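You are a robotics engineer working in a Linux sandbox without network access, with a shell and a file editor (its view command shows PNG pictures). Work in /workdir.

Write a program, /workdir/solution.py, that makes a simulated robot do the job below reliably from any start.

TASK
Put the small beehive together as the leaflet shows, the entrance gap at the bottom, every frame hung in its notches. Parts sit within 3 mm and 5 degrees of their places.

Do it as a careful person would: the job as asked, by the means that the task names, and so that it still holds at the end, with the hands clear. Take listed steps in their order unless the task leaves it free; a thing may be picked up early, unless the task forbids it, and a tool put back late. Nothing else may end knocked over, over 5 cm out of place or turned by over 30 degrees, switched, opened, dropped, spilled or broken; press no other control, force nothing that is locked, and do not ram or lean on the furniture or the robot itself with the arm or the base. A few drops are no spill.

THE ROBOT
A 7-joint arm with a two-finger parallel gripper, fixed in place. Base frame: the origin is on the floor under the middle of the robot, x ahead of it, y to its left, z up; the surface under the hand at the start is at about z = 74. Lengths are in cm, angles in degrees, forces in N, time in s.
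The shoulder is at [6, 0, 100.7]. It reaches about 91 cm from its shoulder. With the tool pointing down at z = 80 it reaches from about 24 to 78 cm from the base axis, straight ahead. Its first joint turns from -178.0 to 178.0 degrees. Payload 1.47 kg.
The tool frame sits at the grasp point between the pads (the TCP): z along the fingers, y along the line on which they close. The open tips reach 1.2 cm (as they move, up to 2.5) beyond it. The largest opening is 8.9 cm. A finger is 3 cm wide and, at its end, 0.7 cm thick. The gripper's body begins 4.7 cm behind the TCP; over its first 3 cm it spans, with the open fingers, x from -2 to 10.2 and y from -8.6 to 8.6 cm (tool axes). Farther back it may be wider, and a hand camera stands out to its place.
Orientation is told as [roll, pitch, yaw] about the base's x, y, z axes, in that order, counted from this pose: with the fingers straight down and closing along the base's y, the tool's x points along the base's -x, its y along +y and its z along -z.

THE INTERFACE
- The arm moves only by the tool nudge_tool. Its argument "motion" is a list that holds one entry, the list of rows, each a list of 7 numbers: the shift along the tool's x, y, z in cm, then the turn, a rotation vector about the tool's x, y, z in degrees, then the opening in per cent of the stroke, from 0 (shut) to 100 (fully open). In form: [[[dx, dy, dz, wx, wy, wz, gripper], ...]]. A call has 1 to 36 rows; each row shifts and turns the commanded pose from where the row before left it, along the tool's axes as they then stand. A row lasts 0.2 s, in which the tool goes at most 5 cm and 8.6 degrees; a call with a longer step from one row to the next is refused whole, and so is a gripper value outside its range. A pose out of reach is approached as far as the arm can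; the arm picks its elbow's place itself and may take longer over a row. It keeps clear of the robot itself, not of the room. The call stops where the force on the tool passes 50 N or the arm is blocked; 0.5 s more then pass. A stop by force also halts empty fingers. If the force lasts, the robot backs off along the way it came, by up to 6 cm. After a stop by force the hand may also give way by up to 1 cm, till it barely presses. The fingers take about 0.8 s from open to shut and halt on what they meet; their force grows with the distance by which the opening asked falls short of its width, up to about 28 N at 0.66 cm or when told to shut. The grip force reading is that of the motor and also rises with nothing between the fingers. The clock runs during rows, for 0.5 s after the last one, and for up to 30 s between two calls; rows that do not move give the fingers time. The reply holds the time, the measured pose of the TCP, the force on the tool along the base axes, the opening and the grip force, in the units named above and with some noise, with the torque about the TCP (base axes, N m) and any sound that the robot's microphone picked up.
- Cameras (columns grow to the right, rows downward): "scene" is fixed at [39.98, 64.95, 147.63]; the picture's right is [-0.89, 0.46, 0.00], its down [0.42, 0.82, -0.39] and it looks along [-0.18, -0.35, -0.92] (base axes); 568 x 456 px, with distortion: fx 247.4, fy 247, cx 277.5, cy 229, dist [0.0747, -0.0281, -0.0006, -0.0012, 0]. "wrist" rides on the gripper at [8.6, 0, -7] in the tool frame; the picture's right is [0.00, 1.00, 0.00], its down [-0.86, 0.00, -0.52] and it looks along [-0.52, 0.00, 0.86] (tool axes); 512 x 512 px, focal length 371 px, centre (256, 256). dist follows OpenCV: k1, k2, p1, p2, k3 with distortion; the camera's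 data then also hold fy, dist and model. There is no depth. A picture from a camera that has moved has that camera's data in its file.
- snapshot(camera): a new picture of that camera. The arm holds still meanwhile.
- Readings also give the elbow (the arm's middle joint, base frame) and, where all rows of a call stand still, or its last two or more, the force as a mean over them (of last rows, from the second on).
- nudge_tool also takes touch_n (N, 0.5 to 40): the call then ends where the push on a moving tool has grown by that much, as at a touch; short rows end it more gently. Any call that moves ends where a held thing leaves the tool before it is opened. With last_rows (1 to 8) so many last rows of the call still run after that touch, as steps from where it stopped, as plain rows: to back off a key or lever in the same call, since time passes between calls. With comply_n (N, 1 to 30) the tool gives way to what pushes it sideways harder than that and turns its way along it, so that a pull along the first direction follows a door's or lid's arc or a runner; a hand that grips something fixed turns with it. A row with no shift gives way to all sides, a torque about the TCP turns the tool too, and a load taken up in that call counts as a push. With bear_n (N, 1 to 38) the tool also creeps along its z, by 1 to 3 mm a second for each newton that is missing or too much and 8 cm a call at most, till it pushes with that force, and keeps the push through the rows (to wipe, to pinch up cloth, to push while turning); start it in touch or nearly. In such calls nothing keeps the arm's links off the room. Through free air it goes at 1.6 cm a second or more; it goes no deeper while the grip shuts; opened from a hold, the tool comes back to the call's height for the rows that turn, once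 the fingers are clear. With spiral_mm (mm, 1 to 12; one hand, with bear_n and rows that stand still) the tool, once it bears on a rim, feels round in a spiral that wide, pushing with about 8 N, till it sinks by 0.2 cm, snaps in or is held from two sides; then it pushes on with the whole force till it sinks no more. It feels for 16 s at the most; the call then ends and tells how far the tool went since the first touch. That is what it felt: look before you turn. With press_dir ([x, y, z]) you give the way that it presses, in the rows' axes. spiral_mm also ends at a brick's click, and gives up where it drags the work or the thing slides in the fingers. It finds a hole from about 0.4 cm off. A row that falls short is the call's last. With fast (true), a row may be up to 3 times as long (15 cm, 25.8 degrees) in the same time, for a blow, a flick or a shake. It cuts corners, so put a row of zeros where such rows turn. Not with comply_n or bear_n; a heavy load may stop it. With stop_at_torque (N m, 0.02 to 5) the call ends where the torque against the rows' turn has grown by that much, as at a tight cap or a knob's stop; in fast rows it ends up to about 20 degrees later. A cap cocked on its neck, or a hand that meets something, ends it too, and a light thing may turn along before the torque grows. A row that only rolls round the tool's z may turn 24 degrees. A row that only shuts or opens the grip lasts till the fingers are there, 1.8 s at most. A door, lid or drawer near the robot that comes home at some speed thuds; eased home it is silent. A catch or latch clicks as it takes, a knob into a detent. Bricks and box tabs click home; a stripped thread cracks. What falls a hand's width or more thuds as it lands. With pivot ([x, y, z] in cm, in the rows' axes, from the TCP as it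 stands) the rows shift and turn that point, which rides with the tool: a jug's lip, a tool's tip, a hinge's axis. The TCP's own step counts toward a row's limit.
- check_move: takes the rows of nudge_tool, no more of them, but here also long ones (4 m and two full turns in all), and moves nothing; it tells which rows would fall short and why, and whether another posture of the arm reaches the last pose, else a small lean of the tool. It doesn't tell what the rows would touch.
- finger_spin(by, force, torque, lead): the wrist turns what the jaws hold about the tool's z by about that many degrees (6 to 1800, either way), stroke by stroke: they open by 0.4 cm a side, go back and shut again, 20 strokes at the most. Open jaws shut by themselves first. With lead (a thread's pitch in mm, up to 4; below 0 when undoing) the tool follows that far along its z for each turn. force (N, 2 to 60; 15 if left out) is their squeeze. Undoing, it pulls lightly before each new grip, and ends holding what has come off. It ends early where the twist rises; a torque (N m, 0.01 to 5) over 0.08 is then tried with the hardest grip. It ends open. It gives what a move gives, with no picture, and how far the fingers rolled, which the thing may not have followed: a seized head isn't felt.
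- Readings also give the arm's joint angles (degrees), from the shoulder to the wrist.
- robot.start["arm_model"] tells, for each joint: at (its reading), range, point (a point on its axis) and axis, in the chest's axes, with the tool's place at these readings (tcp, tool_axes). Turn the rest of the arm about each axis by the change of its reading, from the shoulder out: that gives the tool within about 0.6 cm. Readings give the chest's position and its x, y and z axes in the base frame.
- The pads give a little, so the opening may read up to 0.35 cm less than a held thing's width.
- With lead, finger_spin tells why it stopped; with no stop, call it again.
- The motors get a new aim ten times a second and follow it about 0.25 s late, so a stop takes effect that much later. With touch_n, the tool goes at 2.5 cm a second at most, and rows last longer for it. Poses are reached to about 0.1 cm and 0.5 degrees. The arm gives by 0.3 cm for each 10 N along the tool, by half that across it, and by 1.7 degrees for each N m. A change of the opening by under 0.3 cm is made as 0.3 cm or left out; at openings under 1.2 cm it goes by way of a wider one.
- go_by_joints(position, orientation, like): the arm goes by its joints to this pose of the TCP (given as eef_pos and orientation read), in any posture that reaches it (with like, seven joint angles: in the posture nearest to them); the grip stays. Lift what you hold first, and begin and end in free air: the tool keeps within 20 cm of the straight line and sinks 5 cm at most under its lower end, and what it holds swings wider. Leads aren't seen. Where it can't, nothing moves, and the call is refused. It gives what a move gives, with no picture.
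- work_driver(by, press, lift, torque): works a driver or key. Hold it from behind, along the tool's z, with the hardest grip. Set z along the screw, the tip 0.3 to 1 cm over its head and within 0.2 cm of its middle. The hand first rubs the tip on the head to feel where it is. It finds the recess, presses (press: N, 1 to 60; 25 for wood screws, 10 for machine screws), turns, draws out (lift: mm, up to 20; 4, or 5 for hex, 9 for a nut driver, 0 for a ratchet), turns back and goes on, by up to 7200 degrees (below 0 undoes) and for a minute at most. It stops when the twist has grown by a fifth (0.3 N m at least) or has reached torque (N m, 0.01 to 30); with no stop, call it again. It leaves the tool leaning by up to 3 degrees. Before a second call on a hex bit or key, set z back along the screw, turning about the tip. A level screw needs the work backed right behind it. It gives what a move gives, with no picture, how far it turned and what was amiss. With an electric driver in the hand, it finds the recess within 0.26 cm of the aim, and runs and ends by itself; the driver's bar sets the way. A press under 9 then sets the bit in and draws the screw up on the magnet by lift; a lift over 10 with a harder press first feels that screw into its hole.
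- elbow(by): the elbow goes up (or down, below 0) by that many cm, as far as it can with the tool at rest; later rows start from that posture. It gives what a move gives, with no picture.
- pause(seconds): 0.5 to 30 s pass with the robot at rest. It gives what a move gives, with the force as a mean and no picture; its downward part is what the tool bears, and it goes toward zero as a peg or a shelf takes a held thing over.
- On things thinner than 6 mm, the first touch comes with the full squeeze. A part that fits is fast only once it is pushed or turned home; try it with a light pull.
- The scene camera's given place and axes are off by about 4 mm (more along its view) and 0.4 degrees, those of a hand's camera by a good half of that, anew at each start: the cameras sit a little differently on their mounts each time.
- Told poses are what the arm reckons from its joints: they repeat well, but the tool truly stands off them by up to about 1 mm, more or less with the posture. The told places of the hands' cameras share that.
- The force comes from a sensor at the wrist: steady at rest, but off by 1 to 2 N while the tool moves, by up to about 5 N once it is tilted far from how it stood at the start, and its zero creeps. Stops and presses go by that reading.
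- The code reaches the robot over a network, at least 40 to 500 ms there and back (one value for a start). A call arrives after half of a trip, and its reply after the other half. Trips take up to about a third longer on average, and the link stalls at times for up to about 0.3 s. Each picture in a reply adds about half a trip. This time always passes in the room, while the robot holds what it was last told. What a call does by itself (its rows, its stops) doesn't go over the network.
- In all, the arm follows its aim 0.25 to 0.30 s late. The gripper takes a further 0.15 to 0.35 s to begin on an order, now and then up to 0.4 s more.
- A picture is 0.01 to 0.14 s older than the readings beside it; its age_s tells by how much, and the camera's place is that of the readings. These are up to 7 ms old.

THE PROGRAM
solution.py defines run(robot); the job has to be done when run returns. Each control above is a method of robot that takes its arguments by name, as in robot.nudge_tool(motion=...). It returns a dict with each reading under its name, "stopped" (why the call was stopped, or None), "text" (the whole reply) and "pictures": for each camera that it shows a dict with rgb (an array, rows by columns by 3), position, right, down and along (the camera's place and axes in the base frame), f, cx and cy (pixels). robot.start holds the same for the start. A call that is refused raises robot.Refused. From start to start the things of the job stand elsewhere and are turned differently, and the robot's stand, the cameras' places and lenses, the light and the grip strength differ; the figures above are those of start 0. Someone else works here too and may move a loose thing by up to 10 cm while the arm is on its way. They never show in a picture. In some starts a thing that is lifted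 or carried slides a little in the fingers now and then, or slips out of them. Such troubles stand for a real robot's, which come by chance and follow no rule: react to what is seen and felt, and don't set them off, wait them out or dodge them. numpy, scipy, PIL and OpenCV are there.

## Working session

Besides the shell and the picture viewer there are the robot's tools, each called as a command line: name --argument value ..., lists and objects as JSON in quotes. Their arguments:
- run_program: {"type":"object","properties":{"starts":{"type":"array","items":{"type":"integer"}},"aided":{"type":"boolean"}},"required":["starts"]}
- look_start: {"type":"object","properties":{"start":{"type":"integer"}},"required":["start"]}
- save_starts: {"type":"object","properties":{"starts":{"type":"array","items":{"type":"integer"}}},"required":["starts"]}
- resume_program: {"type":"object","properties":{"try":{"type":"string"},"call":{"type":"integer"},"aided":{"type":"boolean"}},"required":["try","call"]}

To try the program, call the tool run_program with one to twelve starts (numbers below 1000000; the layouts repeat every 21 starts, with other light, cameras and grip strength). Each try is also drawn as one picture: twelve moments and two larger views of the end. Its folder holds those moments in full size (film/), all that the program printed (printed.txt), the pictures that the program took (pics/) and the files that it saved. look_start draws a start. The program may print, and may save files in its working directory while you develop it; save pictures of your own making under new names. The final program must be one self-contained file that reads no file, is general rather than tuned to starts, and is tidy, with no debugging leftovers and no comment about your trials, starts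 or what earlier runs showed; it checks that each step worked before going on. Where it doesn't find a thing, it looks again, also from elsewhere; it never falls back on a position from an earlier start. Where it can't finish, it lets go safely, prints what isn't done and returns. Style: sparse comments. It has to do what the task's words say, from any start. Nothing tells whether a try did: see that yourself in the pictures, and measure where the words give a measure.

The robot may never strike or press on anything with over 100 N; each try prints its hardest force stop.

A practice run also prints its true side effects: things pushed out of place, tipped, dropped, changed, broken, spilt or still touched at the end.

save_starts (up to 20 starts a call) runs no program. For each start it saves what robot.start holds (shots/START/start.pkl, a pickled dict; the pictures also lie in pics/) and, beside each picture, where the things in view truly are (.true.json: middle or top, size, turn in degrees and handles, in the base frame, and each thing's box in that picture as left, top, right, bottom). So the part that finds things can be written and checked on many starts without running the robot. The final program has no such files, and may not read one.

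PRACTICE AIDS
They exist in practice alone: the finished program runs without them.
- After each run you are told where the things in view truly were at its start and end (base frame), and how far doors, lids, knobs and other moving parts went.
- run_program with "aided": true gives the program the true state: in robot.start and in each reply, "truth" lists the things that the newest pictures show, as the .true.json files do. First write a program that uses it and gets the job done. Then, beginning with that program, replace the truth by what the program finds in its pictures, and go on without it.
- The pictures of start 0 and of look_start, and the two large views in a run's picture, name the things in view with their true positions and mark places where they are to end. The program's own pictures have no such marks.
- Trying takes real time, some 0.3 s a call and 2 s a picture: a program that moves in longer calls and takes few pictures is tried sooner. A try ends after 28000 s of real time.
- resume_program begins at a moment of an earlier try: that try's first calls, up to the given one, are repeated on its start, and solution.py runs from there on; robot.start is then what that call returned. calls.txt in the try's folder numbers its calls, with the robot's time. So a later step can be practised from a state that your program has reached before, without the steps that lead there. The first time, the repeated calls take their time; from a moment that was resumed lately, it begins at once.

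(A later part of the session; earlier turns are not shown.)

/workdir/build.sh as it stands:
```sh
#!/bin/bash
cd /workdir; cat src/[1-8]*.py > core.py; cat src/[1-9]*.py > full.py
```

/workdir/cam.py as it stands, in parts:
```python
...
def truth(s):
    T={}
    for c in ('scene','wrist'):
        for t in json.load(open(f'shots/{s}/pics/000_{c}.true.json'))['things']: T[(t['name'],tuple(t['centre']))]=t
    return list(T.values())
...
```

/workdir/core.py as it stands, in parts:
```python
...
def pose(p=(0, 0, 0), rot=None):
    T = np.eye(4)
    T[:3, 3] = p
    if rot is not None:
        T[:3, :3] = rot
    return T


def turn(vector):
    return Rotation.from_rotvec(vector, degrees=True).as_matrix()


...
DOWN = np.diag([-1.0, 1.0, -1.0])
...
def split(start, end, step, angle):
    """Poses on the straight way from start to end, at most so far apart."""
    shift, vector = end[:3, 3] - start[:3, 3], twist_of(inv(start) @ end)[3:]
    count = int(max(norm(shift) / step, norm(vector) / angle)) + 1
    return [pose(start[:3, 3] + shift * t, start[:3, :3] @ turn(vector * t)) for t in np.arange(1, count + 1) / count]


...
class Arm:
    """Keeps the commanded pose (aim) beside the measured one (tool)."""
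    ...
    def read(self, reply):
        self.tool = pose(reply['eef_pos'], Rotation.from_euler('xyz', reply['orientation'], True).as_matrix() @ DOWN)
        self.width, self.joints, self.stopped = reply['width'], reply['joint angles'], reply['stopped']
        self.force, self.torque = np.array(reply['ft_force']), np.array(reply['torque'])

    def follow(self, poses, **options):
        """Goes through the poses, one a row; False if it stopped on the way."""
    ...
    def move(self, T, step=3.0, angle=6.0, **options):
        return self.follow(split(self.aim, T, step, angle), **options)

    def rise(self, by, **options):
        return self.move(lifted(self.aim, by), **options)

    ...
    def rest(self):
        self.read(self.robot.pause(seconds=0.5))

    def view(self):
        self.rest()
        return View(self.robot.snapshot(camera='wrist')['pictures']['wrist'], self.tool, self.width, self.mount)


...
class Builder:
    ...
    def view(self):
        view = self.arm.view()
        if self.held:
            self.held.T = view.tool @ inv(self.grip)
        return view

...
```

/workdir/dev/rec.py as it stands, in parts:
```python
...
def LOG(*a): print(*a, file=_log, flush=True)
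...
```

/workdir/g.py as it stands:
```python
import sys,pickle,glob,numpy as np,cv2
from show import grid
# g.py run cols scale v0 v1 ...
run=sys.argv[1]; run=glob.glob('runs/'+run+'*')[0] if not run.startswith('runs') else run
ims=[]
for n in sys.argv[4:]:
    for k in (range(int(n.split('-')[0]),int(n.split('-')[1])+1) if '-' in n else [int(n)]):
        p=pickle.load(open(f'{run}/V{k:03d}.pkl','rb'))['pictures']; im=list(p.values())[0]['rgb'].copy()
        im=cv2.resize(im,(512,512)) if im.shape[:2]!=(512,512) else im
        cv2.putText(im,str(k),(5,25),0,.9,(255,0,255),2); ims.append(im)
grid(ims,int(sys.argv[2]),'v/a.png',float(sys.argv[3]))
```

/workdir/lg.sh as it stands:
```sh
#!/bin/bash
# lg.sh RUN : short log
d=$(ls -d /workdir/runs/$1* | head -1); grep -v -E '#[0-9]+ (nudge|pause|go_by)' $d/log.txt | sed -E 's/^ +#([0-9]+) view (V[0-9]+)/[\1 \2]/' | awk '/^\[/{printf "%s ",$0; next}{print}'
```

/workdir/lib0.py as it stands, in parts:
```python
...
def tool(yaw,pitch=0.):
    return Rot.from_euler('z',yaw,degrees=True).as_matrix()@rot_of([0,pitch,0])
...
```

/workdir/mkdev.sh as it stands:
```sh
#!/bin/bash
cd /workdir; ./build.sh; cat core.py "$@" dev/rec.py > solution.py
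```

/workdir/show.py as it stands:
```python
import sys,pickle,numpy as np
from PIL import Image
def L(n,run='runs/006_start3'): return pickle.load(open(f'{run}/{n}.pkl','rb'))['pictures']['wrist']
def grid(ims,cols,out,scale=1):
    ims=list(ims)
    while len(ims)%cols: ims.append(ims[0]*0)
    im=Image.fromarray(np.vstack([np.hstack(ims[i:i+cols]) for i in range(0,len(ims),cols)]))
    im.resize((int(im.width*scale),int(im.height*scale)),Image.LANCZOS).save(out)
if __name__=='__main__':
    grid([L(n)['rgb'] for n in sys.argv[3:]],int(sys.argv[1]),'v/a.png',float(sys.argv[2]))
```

View /workdir/v/a.png

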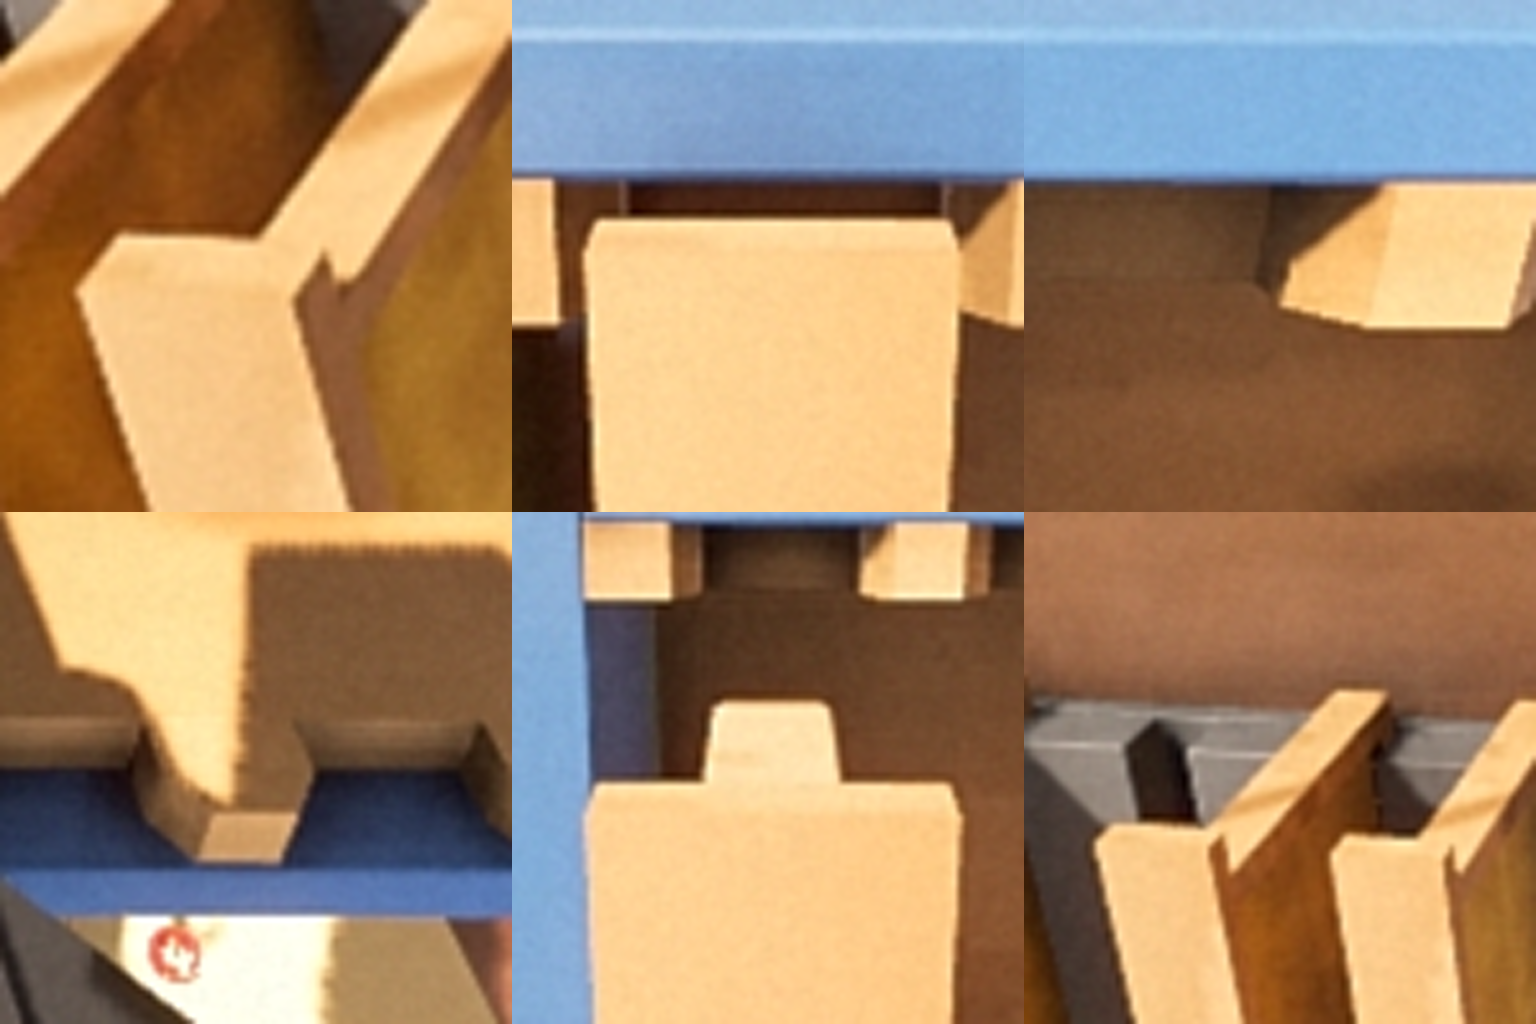

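```bash
cd /workdir; python - <<'E'
from cam import truth
seen=set()
for s in range(0,21):
    for t in truth(s):
        if t['name'] not in seen:
            seen.add(t['name']); print(s,t)
E
grep -n "" runs/012_start3/log.txt | sed -n '/Step(kind=.deep/,$p' | cut -c1-200 | head -70
```

```text
0 {'name': 'hive floor', 'centre': [51.4, 34.1, 76.0], 'size': [18.4, 18.0, 4.0], 'yaw': -41.0, 'tilt': 0, 'foot_top_z': [74.0, 78.0], 'box': [109, 158, 367, 393]}
0 {'name': 'entrance block', 'centre': [43.6, 18.7, 75.4], 'size': [15.8, 1.2, 2.7], 'yaw': -8.0, 'tilt': 0, 'foot_top_z': [74.0, 76.7], 'box': [30, 123, 79, 296]}
0 {'name': 'brood box', 'centre': [42.3, 56.6, 79.6], 'size': [19.7, 16.3, 11.2], 'yaw': -38.0, 'tilt': 0, 'foot_top_z': [74.0, 85.2], 'box': [335, 50, 512, 385]}
0 {'name': 'deep frame', 'centre': [25.1, 48.7, 79.2], 'size': [1.6, 13.5, 9.2], 'yaw': -48.0, 'tilt': 0, 'foot_top_z': [74.6, 83.8], 'box': [486, 0, 512, 40]}
0 {'name': 'queen excluder', 'centre': [10.4, 59.9, 74.5], 'size': [18.4, 15.0, 1.1], 'yaw': 49.0, 'tilt': 0, 'foot_top_z': [74.0, 75.1]}
0 {'name': 'honey box', 'centre': [73.0, 23.5, 78.2], 'size': [19.7, 16.3, 8.5], 'yaw': -48.0, 'tilt': 0, 'foot_top_z': [74.0, 82.5], 'box': [85, 346, 254, 512]}
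0 {'name': 'shallow frame', 'centre': [55.9, 15.4, 77.4], 'size': [1.6, 13.5, 5.7], 'yaw': -46.0, 'tilt': 0, 'foot_top_z': [74.6, 80.3], 'box': [0, 284, 77, 371]}
0 {'name': 'crown board', 'centre': [76.7, -7.6, 74.5], 'size': [18.4, 15.0, 1.1], 'yaw': 134.0, 'tilt': 0, 'foot_top_z': [74.0, 75.1], 'box': [0, 436, 8, 446]}
213:===== Step(kind='deep frame', support='brood box', seat=(-6, 0, 1.77), fit=0.95, lift=10.5)
214:plan deep frame 2.4 [0.0, 0.0, 10.6, 0.0, 0.0, 90.0]
215:   #151 nudge 13 263.7 [39.52, 12.12, 100.11] [0.2, 0.1, 173.6] F [-0.1, -0.3, -0.1] [0.07, 0.0, -0.01] w 2.29 0.0 j [20, -23, 0, 134, 0, 69, 26] 
216:   #152 nudge 1 264.6 [39.59, 12.09, 96.28] [0.1, 0.0, 173.5] F [0.1, -0.3, -0.2] [0.05, 0.02, 0.0] w 2.29 0.1 j [19, -22, 0, 139, 0, 63, 26] 
217:   #153 pause  265.8 [39.54, 12.07, 96.26] [0.1, 0.1, 173.5] F [-0.1, -0.3, 0.0] [0.06, -0.01, -0.01] w 2.29 0.1 j [19, -22, 0, 139, 0, 62, 26] ['mean force: [-0.18, -0.24, -0.03]']
218:   #154 view V028
219:measure deep frame sup 0.97 weak 0.75 n 93 col 0.91 [0.02, -0.03, 0.02, -0.0, -0.0, 0.16] [39.51, 12.1, 74.62]
220:   #155 nudge 3 270.2 [39.57, 12.08, 88.02] [0.1, 0.0, 173.5] F [0.1, -0.2, 0.1] [0.05, 0.0, 0.0] w 2.29 0.0 j [19, -14, 1, 148, 0, 47, 26] 
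221:   #156 nudge 2 271.4 [39.51, 12.15, 87.0] [0.1, 0.0, 173.5] F [-0.2, -0.3, 0.0] [0.06, -0.02, 0.0] w 2.29 0.0 j [19, -13, 1, 148, 0, 45, 26] 
222:settle [np.float64(0.5)] [-0.001, -0.047, -0.08] [0.1, 0.0, -0.09]
223:   #157 nudge 9 273.9 [39.59, 12.13, 85.16] [0.1, 0.0, 173.5] F [-0.2, -0.2, -0.1] [0.04, -0.02, 0.0] w 2.29 0.1 j [19, -11, 1, 149, 0, 41, 26] 
224:   #158 nudge 1 275.4 [39.58, 12.13, 85.16] [0.1, 0.0, 173.5] F [-0.1, -0.2, 0.0] [0.06, -0.03, -0.01] w 1.59 27.0 j [19, -11, 1, 150, 0, 41, 26] ['mean force: [-0.14, -0.26, -0.04]']
225:   #159 pause  276.6 [39.58, 12.13, 85.16] [0.1, 0.0, 173.5] F [-0.1, -0.3, -0.1] [0.08, -0.02, 0.0] w 1.59 26.7 j [19, -11, 1, 150, 0, 41, 26] ['mean force: [-0.12, -0.24, 0.02]']
226:   #160 nudge 8 279.0 [39.47, 12.12, 95.66] [0.1, 0.0, 173.5] F [-0.2, -0.2, -0.4] [0.05, -0.03, -0.01] w 1.59 27.0 j [21, -21, -1, 140, -1, 62, 27] 
227:   #161 nudge 8 282.2 [48.37, -5.7, 105.07] [-0.1, 0.0, 176.9] F [-0.2, -0.3, -0.2] [0.06, -0.03, 0.0] w 1.59 26.8 j [12, -11, -18, 114, -3, 76, -2] 
228:   #162 nudge 1 283.2 [48.42, -5.64, 102.15] [-0.1, 0.1, 176.9] F [-0.1, -0.6, -0.1] [0.09, -0.02, -0.01] w 1.59 27.3 j [11, -10, -18, 118, -3, 71, -2] 
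229:   #163 pause  284.4 [48.34, -5.7, 102.09] [-0.1, 0.0, 176.9] F [-0.2, -0.2, -0.3] [0.04, -0.02, -0.01] w 1.59 27.0 j [11, -10, -18, 119, -3, 71, -2] ['mean force: [-0.19, -0.24, -0.43]']
230:   #164 view V029
231:grip deep frame ['0.86/0.63', '0.86/0.63'] 65 [-0.02, -0.07, 0.04, -0.22, 0.21, 0.05] doubt [0.201, 0.039, 0.031, 0.206, 1.259, 0.061]
232:measure brood box sup 0.83 weak 0.80 n 593 col 0.75 [-0.02, 0.06, 0.06, 0.23, -0.01, -0.03] [48.03, -11.74, 76.83]
233:   #165 nudge 2 286.9 [48.36, -5.81, 99.59] [-0.1, 0.0, 176.9] F [-0.2, -0.3, -0.4] [0.06, -0.03, -0.01] w 1.59 26.5 j [11, -10, -18, 122, -3, 67, -2] 
234:   #166 nudge 18 291.3 [48.36, -5.75, 90.7] [-0.4, -0.4, 176.9] F [0.0, -0.3, -0.5] [0.06, 0.0, -0.01] w 1.59 26.8 j [11, -4, -18, 131, -1, 53, -4] 
235:   #167 pause  292.5 [48.38, -5.75, 90.74] [-0.4, -0.4, 176.9] F [-0.2, -0.4, -0.4] [0.08, -0.02, -0.01] w 1.59 26.6 j [11, -4, -18, 131, -1, 53, -4] ['mean force: [-0.15, -0.34, -0.31]']
236:   #168 view V030
237:grip deep frame ['0.90/0.63', '1.00/0.91'] 59 [0.01, -0.17, 0.11, -0.02, -0.16, -0.02] doubt [0.188, 0.049, 0.032, 0.235, 1.178, 0.057]
238:measure brood box sup 0.74 weak 0.71 n 864 col 0.74 [0.02, 0.0, 0.01, 0.03, -0.09, -0.01] [48.03, -11.76, 76.84]
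239:   #169 nudge 2 294.3 [48.19, -5.67, 90.42] [-0.1, 0.0, 176.9] F [-0.1, -0.3, -0.4] [0.06, -0.02, -0.01] w 1.59 26.8 j [11, -4, -18, 132, -2, 52, -4] 
240:   #170 nudge 2 295.4 [48.21, -5.84, 90.53] [-0.1, 0.1, 176.9] F [0.0, -0.2, -0.6] [0.06, 0.01, -0.01] w 1.59 27.6 j [11, -4, -18, 132, -2, 52, -4] 
241:   #171 nudge 2 296.6 [48.18, -5.67, 90.41] [-0.1, 0.0, 176.9] F [-0.2, -0.4, -0.4] [0.07, -0.03, -0.01] w 1.59 27.0 j [11, -4, -18, 132, -1, 52, -4] 
242:   #172 nudge 2 297.7 [48.21, -5.85, 90.51] [-0.1, 0.1, 176.9] F [-0.1, -0.3, -0.3] [0.06, -0.01, -0.01] w 1.59 27.6 j [10, -4, -18, 132, -2, 52, -4] 
243:   #173 nudge 2 298.9 [48.11, -5.75, 90.37] [-0.1, 0.0, 176.9] F [-0.1, -0.3, -0.4] [0.07, -0.01, -0.01] w 1.59 27.1 j [11, -4, -18, 132, -2, 52, -4] 
244:   #174 nudge 2 300.0 [48.26, -5.73, 90.48] [-0.1, 0.0, 176.9] F [-0.2, -0.2, -0.4] [0.06, -0.02, -0.01] w 1.59 26.8 j [11, -4, -18, 132, -1, 52, -4] 
245:   #175 nudge 2 301.1 [48.2, -5.82, 90.46] [-0.1, 0.0, 176.9] F [-0.2, -0.2, -0.3] [0.04, -0.02, 0.0] w 1.59 26.8 j [10, -4, -18, 132, -1, 52, -4] 
246:settle [np.float64(1.6), np.float64(1.2), np.float64(1.6), np.float64(1.4), np.float64(2.3), np.float64(2.0)] [-0.012, 0.052, -0.0] [-0.02, -0.11, -0.04]
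247:   #176 nudge 18 303.2 [48.28, -5.82, 90.0] [-0.1, -0.1, 176.9] F [0.4, -0.3, 0.5] [0.05, 0.02, 0.0] w 1.59 26.5 j [10, -3, -18, 132, -1, 51, -4] ["stopped in row 7: the force on the tool changed 
248:   #177 pause  304.4 [48.23, -5.77, 90.03] [-0.1, 0.0, 177.0] F [1.5, -1.2, 0.8] [0.04, 0.0, 0.05] w 1.59 26.9 j [10, -4, -18, 132, -1, 51, -4] ['mean force: [1.18, -0.86, 0.62]']
249:touch [0.0, -0.06, 1.02, -0.11, -0.02, 0.06] [1.5, -1.2, 0.8] [0.04, 0.0, 0.05]
250:   #178 nudge 2 305.6 [48.16, -5.76, 90.61] [-0.1, 0.1, 176.9] F [-0.2, -0.2, -0.4] [0.05, -0.03, -0.01] w 1.59 26.2 j [10, -4, -18, 132, -2, 52, -4] 
251:   #179 pause  306.8 [48.16, -5.76, 90.58] [-0.1, 0.0, 176.9] F [-0.3, -0.2, -0.3] [0.05, -0.03, -0.01] w 1.59 27.2 j [10, -4, -18, 132, -2, 52, -4] ['mean force: [-0.21, -0.22, -0.4]']
252:   #180 view V031
253:grip deep frame ['0.91/0.66', '0.90/0.63'] 50 [0.01, 0.02, 0.05, 0.02, -0.03, 0.04] doubt [0.186, 0.174, 0.118, 0.816, 1.169, 0.121]
254:measure brood box sup 0.68 weak 0.66 n 844 col 0.71 [-0.0, 0.0, 0.0, 0.07, -0.03, 0.04] [48.04, -11.76, 76.84]
255:   #181 nudge 2 308.9 [48.15, -5.76, 90.36] [-0.1, 0.0, 176.9] F [-0.2, -0.3, -0.3] [0.06, -0.01, -0.01] w 1.59 27.1 j [10, -4, -18, 132, -1, 52, -4] 
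256:   #182 nudge 2 310.1 [48.24, -5.65, 90.5] [-0.1, 0.1, 176.9] F [-0.2, -0.3, -0.2] [0.06, -0.03, -0.01] w 1.59 26.9 j [11, -4, -18, 132, -1, 52, -4] 
257:   #183 nudge 2 311.2 [48.22, -5.83, 90.42] [-0.1, 0.1, 176.9] F [-0.2, -0.2, -0.4] [0.05, -0.03, -0.02] w 1.59 26.6 j [10, -4, -18, 132, -1, 52, -4] 
258:   #184 nudge 2 312.3 [48.14, -5.73, 90.42] [-0.1, 0.0, 176.9] F [-0.4, -0.3, -0.5] [0.06, -0.04, -0.02] w 1.59 26.9 j [10, -4, -18, 132, -2, 52, -4] 
259:   #185 nudge 2 313.5 [48.24, -5.81, 90.41] [-0.1, 0.0, 176.9] F [-0.3, -0.3, -0.4] [0.06, -0.03, -0.02] w 1.59 26.6 j [10, -4, -18, 132, -1, 52, -4] 
260:   #186 nudge 2 314.6 [48.13, -5.73, 90.39] [-0.1, 0.0, 176.9] F [-0.3, -0.1, -0.3] [0.03, -0.04, -0.01] w 1.59 26.7 j [10, -4, -18, 132, -2, 52, -4] 
261:   #187 nudge 2 315.8 [48.22, -5.66, 90.39] [-0.1, 0.0, 176.9] F [-0.2, -0.2, -0.2] [0.06, -0.02, -0.01] w 1.59 27.0 j [10, -4, -18, 132, -1, 52, -4] 
262:settle [np.float64(1.1), np.float64(2.1), np.float64(1.1), np.float64(1.4), np.float64(1.5), np.float64(1.7)] [-0.032, -0.112, 0.021] [-0.07, -0.02, -0.04]
263:   #188 nudge 18 318.2 [48.26, -5.72, 89.74] [-0.1, 0.1, 176.9] F [0.7, -0.4, 0.3] [0.08, -0.03, -0.02] w 1.59 26.7 j [10, -3, -18, 133, -1, 50, -4] ["stopped in row 9: the force on the tool chang
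264:   #189 pause  319.4 [48.25, -5.69, 89.75] [-0.1, 0.2, 177.1] F [2.3, -1.3, -0.3] [0.04, -0.04, 0.07] w 1.59 26.2 j [10, -3, -18, 133, -1, 50, -4] ['mean force: [1.87, -1.1, -0.2]']
265:touch [0.1, -0.1, 0.79, -0.22, -0.07, 0.16] [2.3, -1.3, -0.3] [0.04, -0.04, 0.07]
266:   #190 nudge 2 320.6 [48.13, -5.72, 90.55] [-0.1, 0.0, 176.9] F [-0.4, -0.2, -0.5] [0.05, -0.05, -0.02] w 1.59 26.8 j [10, -4, -18, 132, -2, 52, -4] 
267:   #191 pause  321.8 [48.14, -5.71, 90.53] [-0.1, 0.0, 176.9] F [-0.3, -0.2, -0.5] [0.05, -0.03, -0.02] w 1.59 26.5 j [10, -4, -18, 132, -2, 52, -4] ['mean force: [-0.24, -0.19, -0.55]']
268:   #192 view V032
269:grip deep frame ['0.90/0.67', '0.87/0.65'] 51 [-0.01, -0.01, 0.0, -0.03, -0.14, 0.01] doubt [0.186, 0.165, 0.112, 0.776, 1.17, 0.12]
270:measure brood box sup 0.65 weak 0.59 n 815 col 0.72 [0.01, 0.0, -0.01, 0.03, -0.04, -0.01] [48.04, -11.77, 76.83]
271:   #193 nudge 2 323.9 [48.09, -5.66, 90.42] [-0.1, 0.0, 176.9] F [-0.3, -0.1, -0.4] [0.04, -0.03, -0.01] w 1.59 26.9 j [10, -4, -18, 132, -2, 52, -3] 
272:   #194 nudge 2 325.0 [48.2, -5.72, 90.41] [-0.1, 0.0, 176.9] F [-0.3, -0.3, -0.5] [0.07, -0.04, -0.01] w 1.59 26.8 j [10, -4, -18, 132, -1, 52, -4] 
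273:   #195 nudge 2 326.2 [48.09, -5.81, 90.3] [-0.1, 0.0, 176.9] F [-0.3, -0.1, -0.3] [0.04, -0.02, -0.01] w 1.59 26.9 j [10, -4, -18, 132, -2, 51, -4] 
274:   #196 nudge 2 327.3 [48.15, -5.69, 90.44] [-0.1, 0.0, 176.9] F [-0.1, -0.1, -0.3] [0.04, -0.01, -0.01] w 1.59 26.9 j [10, -4, -18, 132, -2, 52, -4] 
275:settle [np.float64(1.4), np.float64(2.4), np.float64(1.1), np.float64(1.0)] [-0.036, -0.056, -0.052] [-0.26, -0.02, -0.02]
276:   #197 nudge 18 329.3 [48.18, -5.7, 90.04] [-0.1, 0.0, 176.9] F [0.7, -0.4, 0.4] [0.05, 0.01, 0.01] w 1.59 27.0 j [10, -4, -18, 132, -1, 51, -4] ["stopped in row 7: the force on the tool changed 
277:   #198 pause  330.5 [48.12, -5.71, 90.12] [-0.1, 0.1, 176.9] F [2.7, -0.3, 0.8] [0.08, 0.02, 0.0] w 1.59 27.4 j [10, -4, -18, 133, -1, 51, -4] ['mean force: [1.68, -0.26, 0.5]']
278:touch [0.07, 0.04, 1.18, -0.12, -0.26, -0.02] [2.7, -0.3, 0.8] [0.08, 0.02, 0.0]
279:   #199 nudge 1 331.5 [48.11, -5.73, 90.52] [-0.1, 0.0, 176.9] F [-0.2, -0.2, -0.6] [0.04, -0.01, 0.0] w 1.59 26.9 j [10, -4, -18, 132, -2, 52, -4] 
280:   #200 pause  332.7 [48.11, -5.72, 90.51] [-0.1, 0.0, 176.9] F [-0.2, -0.1, -0.4] [0.03, -0.02, -0.01] w 1.59 26.8 j [10, -4, -18, 132, -2, 52, -4] ['mean force: [-0.22, -0.18, -0.46]']
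281:   #201 view V033
282:grip deep frame ['0.93/0.67', '0.91/0.65'] 61 [0.01, 0.03, -0.04, 0.15, 0.11, -0.05] doubt [0.186, 0.052, 0.035, 0.25, 1.167, 0.06]
```

```bash
cd /workdir; cat > dev/b.py <<'E'
def run(robot):
    arm=Arm(robot); arm.opening=0
    arm.read(robot.pause(seconds=0.5)); arm.aim=arm.tool
    R=turn([0,0,177])@DOWN
    def at(dx,dy,z): return pose((48.34+dx,-5.75+dy,z),R)
    for name,opt in (('touch',dict(touch_n=10)),('comply',dict(touch_n=10,comply_n=1.5))):
        for dx,dy in ((0,0),(0.1,0),(-0.1,0),(0.2,0),(-0.2,0),(0.3,0),(-0.3,0),(0,0.2),(0,-0.3)):
            arm.follow(split(arm.aim,at(dx,dy,90.7),1,2)+[at(dx,dy,90.7)])
            p0=arm.tool[:3,3].copy()
            arm.move(at(dx,dy,88.85),step=0.15,**opt)
            f1=arm.force.copy(); st=arm.stopped
            arm.rest()
            LOG('EXP',name,dx,dy,'from',p0.round(2),'to',arm.tool[:3,3].round(2),f1,arm.force,arm.torque,bool(st))
            arm.rise(90.7-arm.aim[2,3],step=0.4)
        arm.view()
E
./mkdev.sh dev/b.py
```

```text
(no output)
```

resume_program --try "012_start3" --call 167

```text
start 3: the program ran to its end; ended at 418 s after 77 calls; force stops 0; side effects: hive deep2 is still touched; picture: runs/013_start3/film.png
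truly, at the start (base frame, cm): hive floor middle [46.5, -11.7, 76.0], turned -93.0 degrees; entrance block middle [32.3, -16.3, 75.4], turned -103.0 degrees; brood box middle [59.5, 9.5, 79.6], turned -90.0 degrees; deep frame middle [40.3, 18.8, 79.2], turned -96.0 degrees; deep frame middle [39.9, 15.4, 79.2], turned -96.0 degrees; deep frame middle [39.5, 12.1, 79.2], turned -96.0 degrees; deep frame middle [39.2, 8.7, 79.2], turned -96.0 degrees; deep frame middle [38.8, 5.3, 79.2], turned -96.0 degrees; queen excluder middle [42.4, 34.7, 74.5], turned 61.0 degrees; honey box middle [58.4, -35.9, 78.2], turned -89.0 degrees; shallow frame middle [41.7, -31.0, 77.4], turned -109.0 degrees; shallow frame middle [40.6, -34.2, 77.4], turned -109.0 degrees; shallow frame middle [39.4, -37.5, 77.4], turned -109.0 degrees; shallow frame middle [38.3, -40.7, 77.4], turned -109.0 degrees; shallow frame middle [37.2, -43.9, 77.4], turned -109.0 degrees; crown board middle [39.6, -61.4, 74.5], turned -87.0 degrees
truly, at the end (base frame, cm): hive floor middle [46.6, -11.7, 76.0], turned -93.0 degrees; entrance block middle [41.7, -11.5, 76.5], turned -93.0 degrees; brood box middle [48.1, -11.8, 82.4], turned 87.0 degrees; deep frame middle [40.3, 18.8, 79.2], turned -96.0 degrees; deep frame middle [39.9, 15.4, 79.2], turned -96.0 degrees; deep frame middle [48.4, -6.0, 84.9], turned -93.0 degrees; deep frame middle [39.2, 8.7, 79.2], turned -96.0 degrees; deep frame middle [38.8, 5.3, 79.2], turned -96.0 degrees; queen excluder middle [42.4, 34.7, 74.5], turned 61.0 degrees; honey box middle [58.4, -35.9, 78.2], turned -89.0 degrees; shallow frame middle [41.7, -31.0, 77.4], turned -109.0 degrees; shallow frame middle [40.6, -34.2, 77.4], turned -109.0 degrees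; shallow frame middle [39.4, -37.5, 77.4], turned -109.0 degrees; shallow frame middle [38.3, -40.7, 77.4], turned -109.0 degrees; shallow frame middle [37.2, -43.9, 77.4], turned -109.0 degrees; crown board middle [39.6, -61.4, 74.5], turned -87.0 degrees
```

```bash
cd /workdir; grep EXP runs/013_start3/log.txt; grep -m3 stopped runs/013_start3/log.txt; python g.py runs/013_start3 2 1 0-1
```

```text
EXP touch 0 0 from [48.34 -5.71 90.74] to [48.33 -5.71 89.76] [-0.4 -0.6  0.7] [-0.4 -0.6  0.4] [ 0.09 -0.03 -0.01] True
EXP touch 0.1 0 from [48.46 -5.69 90.7 ] to [48.47 -5.69 89.76] [-0.6 -0.2  0.8] [ 0.1 -0.1  0. ] [ 0.06  0.   -0.01] True
EXP touch -0.1 0 from [48.26 -5.75 90.68] to [48.29 -5.68 89.76] [-0.6 -0.4  1.3] [ 1.8 -1.3 -0.2] [ 0.06 -0.05  0.03] True
EXP touch 0.2 0 from [48.52 -5.72 90.67] to [48.48 -5.66 89.99] [-1.2  0.   0.7] [-1.9 -0.6  0.3] [ 0.05 -0.04 -0.02] True
EXP touch -0.2 0 from [48.16 -5.72 90.64] to [48.24 -5.7  89.78] [ 2.  -0.3  0.7] [ 2.4 -0.3  0.6] [0.03 0.01 0.02] True
EXP touch 0.3 0 from [48.6  -5.68 90.6 ] to [48.69 -5.7  90.07] [-0.1 -0.2  0.4] [ 0.  -0.4  1.2] [ 0.05 -0.12 -0.02] True
EXP touch -0.3 0 from [48.04 -5.66 90.61] to [48.19 -5.72 89.8 ] [ 2.  -0.3  0.2] [ 2.4 -0.3  0.7] [ 0.05 -0.07 -0.02] True
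EXP touch 0 0.2 from [48.32 -5.51 90.61] to [48.36 -5.52 89.74] [-0.2 -0.5  0.2] [-0.1 -0.2  0.1] [ 0.06 -0.02 -0.01] True
EXP touch 0 -0.3 from [48.32 -5.97 90.67] to [48.3  -5.94 89.54] [0.4 1.8 0.6] [0.7 2.2 0.7] [ 0.07 -0.09  0.15] True
EXP comply 0 0 from [48.3  -5.72 90.72] to [48.33 -5.71 89.74] [-0.4 -0.4  0. ] [-0.3 -0.2  0.2] [0.04 0.01 0.  ] True
EXP comply 0.1 0 from [48.47 -5.7  90.67] to [48.44 -5.68 89.74] [-0.5 -0.3  0.7] [-0.2 -0.4  0.1] [ 0.04 -0.01 -0.01] True
EXP comply -0.1 0 from [48.22 -5.67 90.66] to [48.28 -5.69 89.72] [-0.4 -0.3  0.5] [-0.5 -0.5  0.1] [ 0.06 -0.03  0.  ] True
EXP comply 0.2 0 from [48.6  -5.68 90.69] to [48.67 -5.7  89.99] [ 0.  -0.2  0.2] [-0.4 -0.2  0.1] [ 0.04 -0.05 -0.01] True
EXP comply -0.2 0 from [48.27 -5.65 90.67] to [48.32 -5.7  89.7 ] [-0.5 -0.2  0.1] [-0.4 -0.3 -0.1] [ 0.03 -0.03  0.  ] True
EXP comply 0.3 0 from [48.71 -5.67 90.62] to [48.75 -5.65 89.98] [-0.5 -0.3  0.2] [-0.6 -0.2 -0.1] [ 0.06 -0.02  0.  ] True
EXP comply -0.3 0 from [48.14 -5.66 90.65] to [48.33 -5.68 89.7 ] [-0.8 -0.4  0.9] [-0.5 -0.3  0.1] [ 0.05 -0.02  0.  ] True
EXP comply 0 0.2 from [48.62 -5.52 90.65] to [48.68 -5.48 89.85] [-0.4 -0.2 -0.1] [-0.4 -0.3 -0.1] [ 0.06 -0.03  0.  ] True
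EXP comply 0 -0.3 from [48.38 -6.05 90.7 ] to [48.46 -5.92 89.44] [-0.1  0.2  0.4] [-0.3 -0.2  0.2] [ 0.04 -0.03  0.  ] True
   #3 nudge 13 297.9 [48.33, -5.71, 89.76] [0.0, 0.2, 176.9] F [-0.4, -0.6, 0.7] [0.09, -0.01, -0.01] w 1.59 26.9 j [11, -3, -18, 133, -1, 50, -4] ["stopped in row 12: the force on the tool changed by as much as was asked; the commanded pose now lies on the row's line, as far along as the tool got"]
   #7 nudge 13 304.6 [48.47, -5.69, 89.76] [-0.1, 0.6, 176.9] F [-0.6, -0.2, 0.8] [0.07, 0.0, 0.01] w 1.59 26.5 j [10, -3, -18, 133, -1, 50, -4] ["stopped in row 11: the force on the tool changed by as much as was asked; the commanded pose now lies on the row's line, as far along as the tool got"]
   #11 nudge 13 311.8 [48.31, -5.72, 89.75] [-0.2, 0.3, 177.0] F [-0.6, -0.4, 1.3] [0.1, 0.01, 0.0] w 1.59 27.5 j [10, -3, -18, 133, -1, 50, -4] ["stopped in row 13: the force on the tool changed by as much as was asked; the commanded pose now lies on the row's line, as far along as the tool got"]
```

View /workdir/v/a.png

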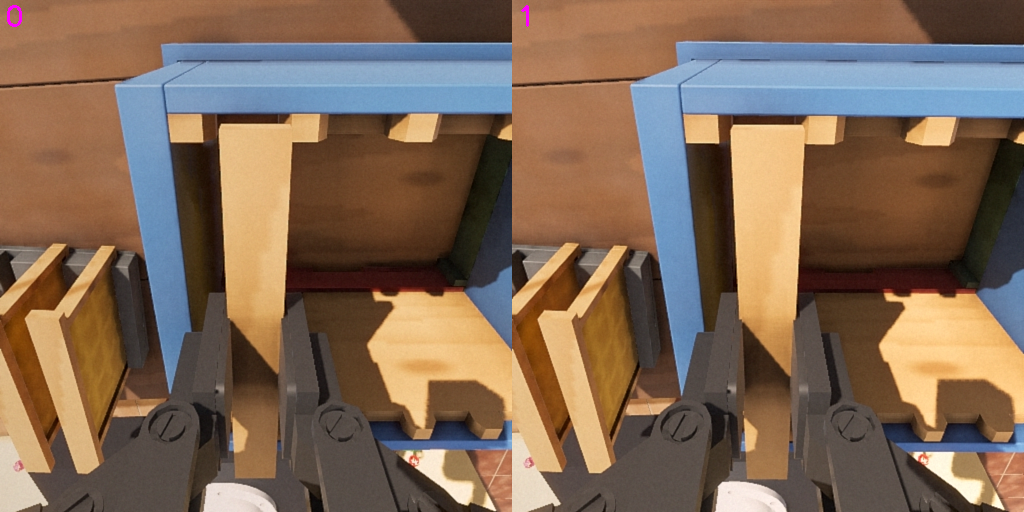

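```bash
cd /workdir; cat > dev/b.py <<'E'
def run(robot):
    arm=Arm(robot); arm.opening=0
    arm.read(robot.pause(seconds=0.5)); arm.aim=arm.tool
    R=turn([0,0,177])@DOWN
    def at(dx,dy,z): return pose((48.34+dx,-5.75+dy,z),R)
    for dx,dy in ((0,0),(0,-0.15),(0,0.15),(0,-3),(0,-6)):
        if abs(dy)>1: arm.rise(92-arm.aim[2,3],step=0.4); arm.move(at(dx,dy,92),step=1)
        arm.follow(split(arm.aim,at(dx,dy,90.7),1,2)+[at(dx,dy,90.7)])
        arm.rest(); f0,t0=arm.force.copy(),arm.torque.copy()
        for z in (89.9,89.7,89.5,89.3,89.1,88.9):
            arm.follow(split(arm.aim,at(dx,dy,z),.2,2)+[at(dx,dy,z)]*2)
            f,t=arm.force-f0,arm.torque-t0
            LOG('EXP',dx,dy,z,arm.tool[:3,3].round(2),f.round(1),t.round(2),'contact xy',(100*np.array([-t[1],t[0]])/max(f[2],1)).round(1))
            if f[2]>12: break
        arm.view()
        arm.rise(90.7-arm.aim[2,3],step=0.4)
E
./mkdev.sh dev/b.py
```

```text
(no output)
```

resume_program --try "012_start3" --call 167

```text
start 3: the program ran to its end; ended at 374 s after 58 calls; force stops 0; side effects: hive deep2 is still touched; picture: runs/014_start3/film.png
truly, at the start (base frame, cm): hive floor middle [46.5, -11.7, 76.0], turned -93.0 degrees; entrance block middle [32.3, -16.3, 75.4], turned -103.0 degrees; brood box middle [59.5, 9.5, 79.6], turned -90.0 degrees; deep frame middle [40.3, 18.8, 79.2], turned -96.0 degrees; deep frame middle [39.9, 15.4, 79.2], turned -96.0 degrees; deep frame middle [39.5, 12.1, 79.2], turned -96.0 degrees; deep frame middle [39.2, 8.7, 79.2], turned -96.0 degrees; deep frame middle [38.8, 5.3, 79.2], turned -96.0 degrees; queen excluder middle [42.4, 34.7, 74.5], turned 61.0 degrees; honey box middle [58.4, -35.9, 78.2], turned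 -89.0 degrees; shallow frame middle [41.7, -31.0, 77.4], turned -109.0 degrees; shallow frame middle [40.6, -34.2, 77.4], turned -109.0 degrees; shallow frame middle [39.4, -37.5, 77.4], turned -109.0 degrees; shallow frame middle [38.3, -40.7, 77.4], turned -109.0 degrees; shallow frame middle [37.2, -43.9, 77.4], turned -109.0 degrees; crown board middle [39.6, -61.4, 74.5], turned -87.0 degrees
truly, at the end (base frame, cm): hive floor middle [46.6, -11.7, 76.0], turned -93.0 degrees; entrance block middle [41.7, -11.5, 76.5], turned -93.0 degrees; brood box middle [48.2, -11.8, 82.4], turned 87.0 degrees; deep frame middle [40.3, 18.8, 79.2], turned -96.0 degrees; deep frame middle [39.9, 15.4, 79.2], turned -96.0 degrees; deep frame middle [48.3, -11.8, 84.4], turned -93.0 degrees; deep frame middle [39.2, 8.7, 79.2], turned -96.0 degrees; deep frame middle [38.8, 5.3, 79.2], turned -96.0 degrees; queen excluder middle [42.4, 34.7, 74.5], turned 61.0 degrees; honey box middle [58.4, -35.9, 78.2], turned -89.0 degrees; shallow frame middle [41.7, -31.0, 77.4], turned -109.0 degrees; shallow frame middle [40.6, -34.2, 77.4], turned -109.0 degrees; shallow frame middle [39.4, -37.5, 77.4], turned -109.0 degrees; shallow frame middle [38.3, -40.7, 77.4], turned -109.0 degrees; shallow frame middle [37.2, -43.9, 77.4], turned -109.0 degrees; crown board middle [39.6, -61.4, 74.5], turned -87.0 degrees
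```

```bash
cd /workdir; grep EXP runs/014_start3/log.txt; python g.py runs/014_start3 3 1 0-4
```

```text
EXP 0 0 89.9 [48.31 -5.69 89.92] [ 0.   0.1 -0.2] [-0.02  0.    0.  ] contact xy [-0. -2.]
EXP 0 0 89.7 [48.35 -5.71 89.76] [ 0.3 -0.1  0.3] [0.01 0.01 0.  ] contact xy [-1.  1.]
EXP 0 0 89.5 [48.35 -5.71 89.75] [-1.5 -0.2  4.2] [0.1  0.03 0.03] contact xy [-0.7  2.4]
EXP 0 0 89.3 [48.36 -5.72 89.75] [-3.5 -0.1  8.1] [0.18 0.07 0.06] contact xy [-0.9  2.2]
EXP 0 0 89.1 [48.38 -5.72 89.74] [-5.4  0.  11.8] [0.25 0.11 0.09] contact xy [-0.9  2.1]
EXP 0 0 88.9 [48.42 -5.7  89.71] [-10.    0.7  26. ] [0.53 0.16 0.12] contact xy [-0.6  2. ]
EXP 0 -0.15 89.9 [48.39 -5.88 89.88] [ 0.1 -0.2  0. ] [0.04 0.01 0.  ] contact xy [-1.  4.]
EXP 0 -0.15 89.7 [48.39 -5.88 89.74] [-0.6 -0.2  2.2] [ 0.08 -0.02  0.  ] contact xy [0.9 3.6]
EXP 0 -0.15 89.5 [48.4  -5.88 89.73] [-2.5 -0.1  6.9] [0.16 0.04 0.01] contact xy [-0.6  2.3]
EXP 0 -0.15 89.3 [48.41 -5.89 89.73] [-4.4  0.  10.5] [0.23 0.06 0.04] contact xy [-0.6  2.2]
EXP 0 -0.15 89.1 [48.42 -5.89 89.72] [-6.4  0.2 14.5] [0.32 0.08 0.02] contact xy [-0.6  2.2]
EXP 0 0.15 89.9 [48.33 -5.6  89.98] [ 1.  -0.2  1.6] [0.   0.03 0.02] contact xy [-1.9  0. ]
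EXP 0 0.15 89.7 [48.3  -5.61 89.75] [ 0.3 -0.2  0.7] [ 0.02 -0.03  0.02] contact xy [3. 2.]
EXP 0 0.15 89.5 [48.3  -5.61 89.74] [-1.7 -0.1  4.6] [0.08 0.01 0.04] contact xy [-0.2  1.7]
EXP 0 0.15 89.3 [48.31 -5.62 89.73] [-3.7 -0.1  8.4] [0.18 0.03 0.07] contact xy [-0.4  2.1]
EXP 0 0.15 89.1 [48.33 -5.62 89.73] [-5.8  0.  12.3] [0.24 0.04 0.09] contact xy [-0.3  2. ]
EXP 0 -3 89.9 [48.35 -8.76 90.02] [-2.2  0.2  3. ] [-0.02 -0.19  0.  ] contact xy [ 6.3 -0.7]
EXP 0 -3 89.7 [48.36 -8.78 89.93] [-2.9  0.4  4.3] [-0.03 -0.24  0.  ] contact xy [ 5.6 -0.7]
EXP 0 -3 89.5 [48.41 -8.79 89.77] [-3.   0.5  4.8] [ 0.   -0.22 -0.01] contact xy [4.6 0. ]
EXP 0 -3 89.3 [48.41 -8.74 89.29] [0.2 0.3 0.1] [ 0.01  0.02 -0.02] contact xy [-2.  1.]
EXP 0 -3 89.1 [48.42 -8.74 89.25] [-0.2  0.2  3.4] [ 0.05  0.26 -0.01] contact xy [-7.6  1.5]
EXP 0 -3 88.9 [48.41 -8.74 89.16] [-1.4  0.3  5.6] [ 0.03  0.32 -0.02] contact xy [-5.7  0.5]
EXP 0 -6 89.9 [ 48.44 -11.74  90.01] [-0.2  0.2  3. ] [-0.03 -0.15  0.01] contact xy [ 5. -1.]
EXP 0 -6 89.7 [ 48.43 -11.74  90.  ] [-2.8  0.7  6.9] [-0.02 -0.13  0.01] contact xy [ 1.9 -0.3]
EXP 0 -6 89.5 [ 48.43 -11.75  90.  ] [-4.9  1.1 10.8] [ 0.   -0.1   0.03] contact xy [0.9 0. ]
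EXP 0 -6 89.3 [ 48.23 -11.76  89.04] [-1.9  0.4  5.7] [0.02 0.1  0.  ] contact xy [-1.8  0.4]
EXP 0 -6 89.1 [ 48.24 -11.77  89.04] [-3.8  1.1  9.9] [0.   0.15 0.03] contact xy [-1.5  0. ]
EXP 0 -6 88.9 [ 48.26 -11.77  89.04] [-5.5  1.4 13.7] [0.   0.19 0.02] contact xy [-1.4  0. ]
```

View /workdir/v/a.png

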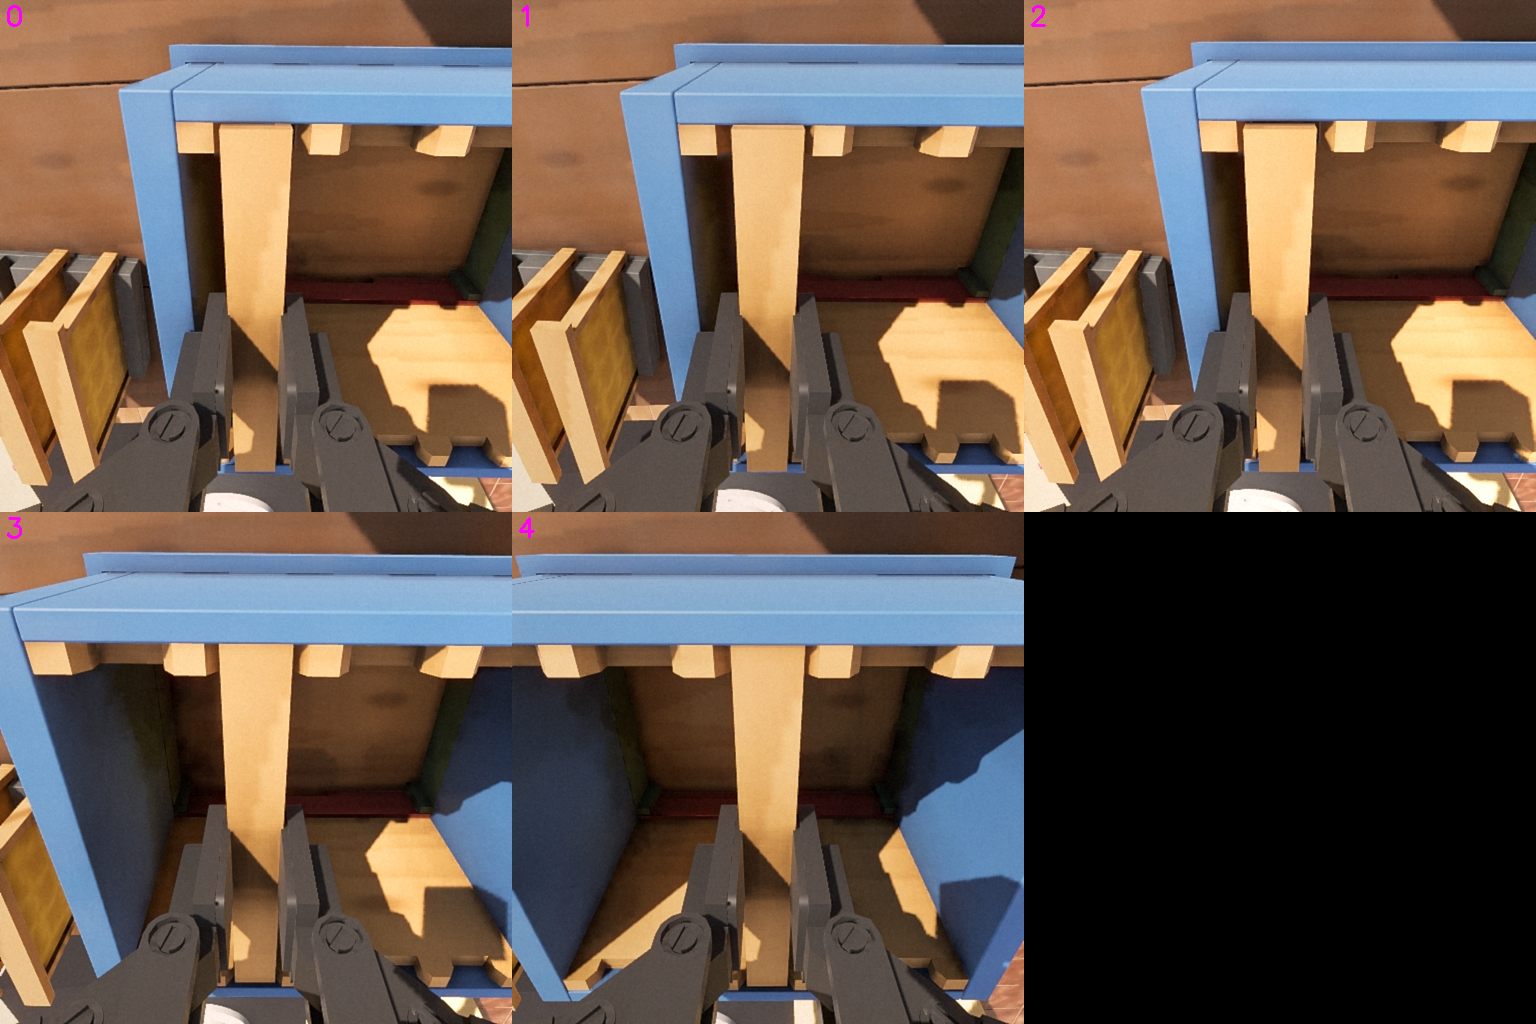

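```bash
cd /workdir
./lg.sh 012 | cut -c1-200 | grep -E '^\[|=====' | head -20; python g.py runs/012_start3 3 1 16-18 24-27 | head
```

```text
[5 V000] [9 V001] [13 V002] [17 V003] [21 V004] [25 V005] [30 V006] [34 V007] [39 V008] [43 V009] [47 V010] [51 V011] [56 V012] detect excluder 1.87 [42.21 34.9  74.  ] 60.9
[61 V013] [65 V014] [69 V015] mount [-0.022, 0.03, 0.018, 0.039, 0.213, -0.075]
===== Step(kind='entrance block', support='floor', seat=(0, -6.38, 1.2), fit=2.8, lift=4.0)
[73 V016] measure entrance block sup 1.00 weak 0.75 n 107 col 1.00 [0.0, -0.07, 0.01, -0.0, 0.0, -0.01] [32.28, -16.28, 74.01]
[83 V017] grip entrance block ['0.97/0.69', '0.97/0.69'] 66 [0.04, 0.01, -0.12, -0.09, -1.12, -0.23] doubt [0.019, 0.083, 0.037, 1.788, 0.263, 0.045]
[87 V018] grip entrance block ['0.94/0.60', '0.94/0.60'] 68 [0.02, 0.03, -0.06, 0.0, -0.07, 0.02] doubt [0.019, 0.083, 0.038, 1.792, 0.267, 0.048]
[93 V019] grip entrance block ['0.97/0.80', '0.97/0.80'] 66 [-0.01, -0.03, -0.01, 0.09, 0.07, 0.02] doubt [0.019, 0.083, 0.037, 1.789, 0.262, 0.047]
[99 V020] grip entrance block ['0.97/0.77', '0.96/0.76'] 68 [-0.01, 0.02, -0.01, -0.03, 0.07, -0.01] doubt [0.019, 0.083, 0.036, 1.788, 0.257, 0.049]
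[105 V021] grip entrance block ['0.98/0.86', '0.98/0.86'] 64 [0.03, 0.0, 0.01, 0.02, 0.04, -0.01] doubt [0.019, 0.083, 0.038, 1.791, 0.266, 0.049]
[112 V022] grip entrance block ['0.99/0.86', '0.99/0.86'] 58 [-0.01, -0.01, 0.03, 0.02, -0.06, 0.04] doubt [0.019, 0.083, 0.038, 1.789, 0.267, 0.05]
[122 V023] measure floor sup 1.00 weak 0.99 n 311 col 0.54 [-0.0, 0.06, 0.02, -0.04, -0.05, 0.07] [48.06, -11.78, 74.01]
===== Step(kind='brood box', support='floor', seat=(0, 0, 2.8), fit=1.2, lift=4.0)
[127 V024] measure brood box sup 0.91 weak 0.91 n 482 col 0.75 [-0.01, -0.02, 0.01, 0.04, 0.0, -0.1] [59.47, 9.54, 74.0]
[137 V025] grip brood box ['0.89/0.71', '0.89/0.81'] 162 [-0.15, -0.04, -0.21, -0.26, 0.52, -0.01] doubt [0.017, 0.012, 0.017, 0.067, 0.083, 0.046]
[141 V026] grip brood box ['0.83/0.82', '0.86/0.81'] 169 [0.25, 0.09, -0.15, 0.27, -1.36, 0.04] doubt [0.017, 0.012, 0.017, 0.066, 0.08, 0.044]
[150 V027] measure floor sup 0.95 weak 0.92 n 96 col 0.14 [0.02, -0.03, 0.02, -0.02, 0.01, 0.08] [47.98, -11.83, 74.04]
===== Step(kind='deep frame', support='brood box', seat=(-6, 0, 1.77), fit=0.95, lift=10.5)
[154 V028] measure deep frame sup 0.97 weak 0.75 n 93 col 0.91 [0.02, -0.03, 0.02, -0.0, -0.0, 0.16] [39.51, 12.1, 74.62]
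[164 V029] grip deep frame ['0.86/0.63', '0.86/0.63'] 65 [-0.02, -0.07, 0.04, -0.22, 0.21, 0.05] doubt [0.201, 0.039, 0.031, 0.206, 1.259, 0.061]
[168 V030] grip deep frame ['0.90/0.63', '1.00/0.91'] 59 [0.01, -0.17, 0.11, -0.02, -0.16, -0.02] doubt [0.188, 0.049, 0.032, 0.235, 1.178, 0.057]
```

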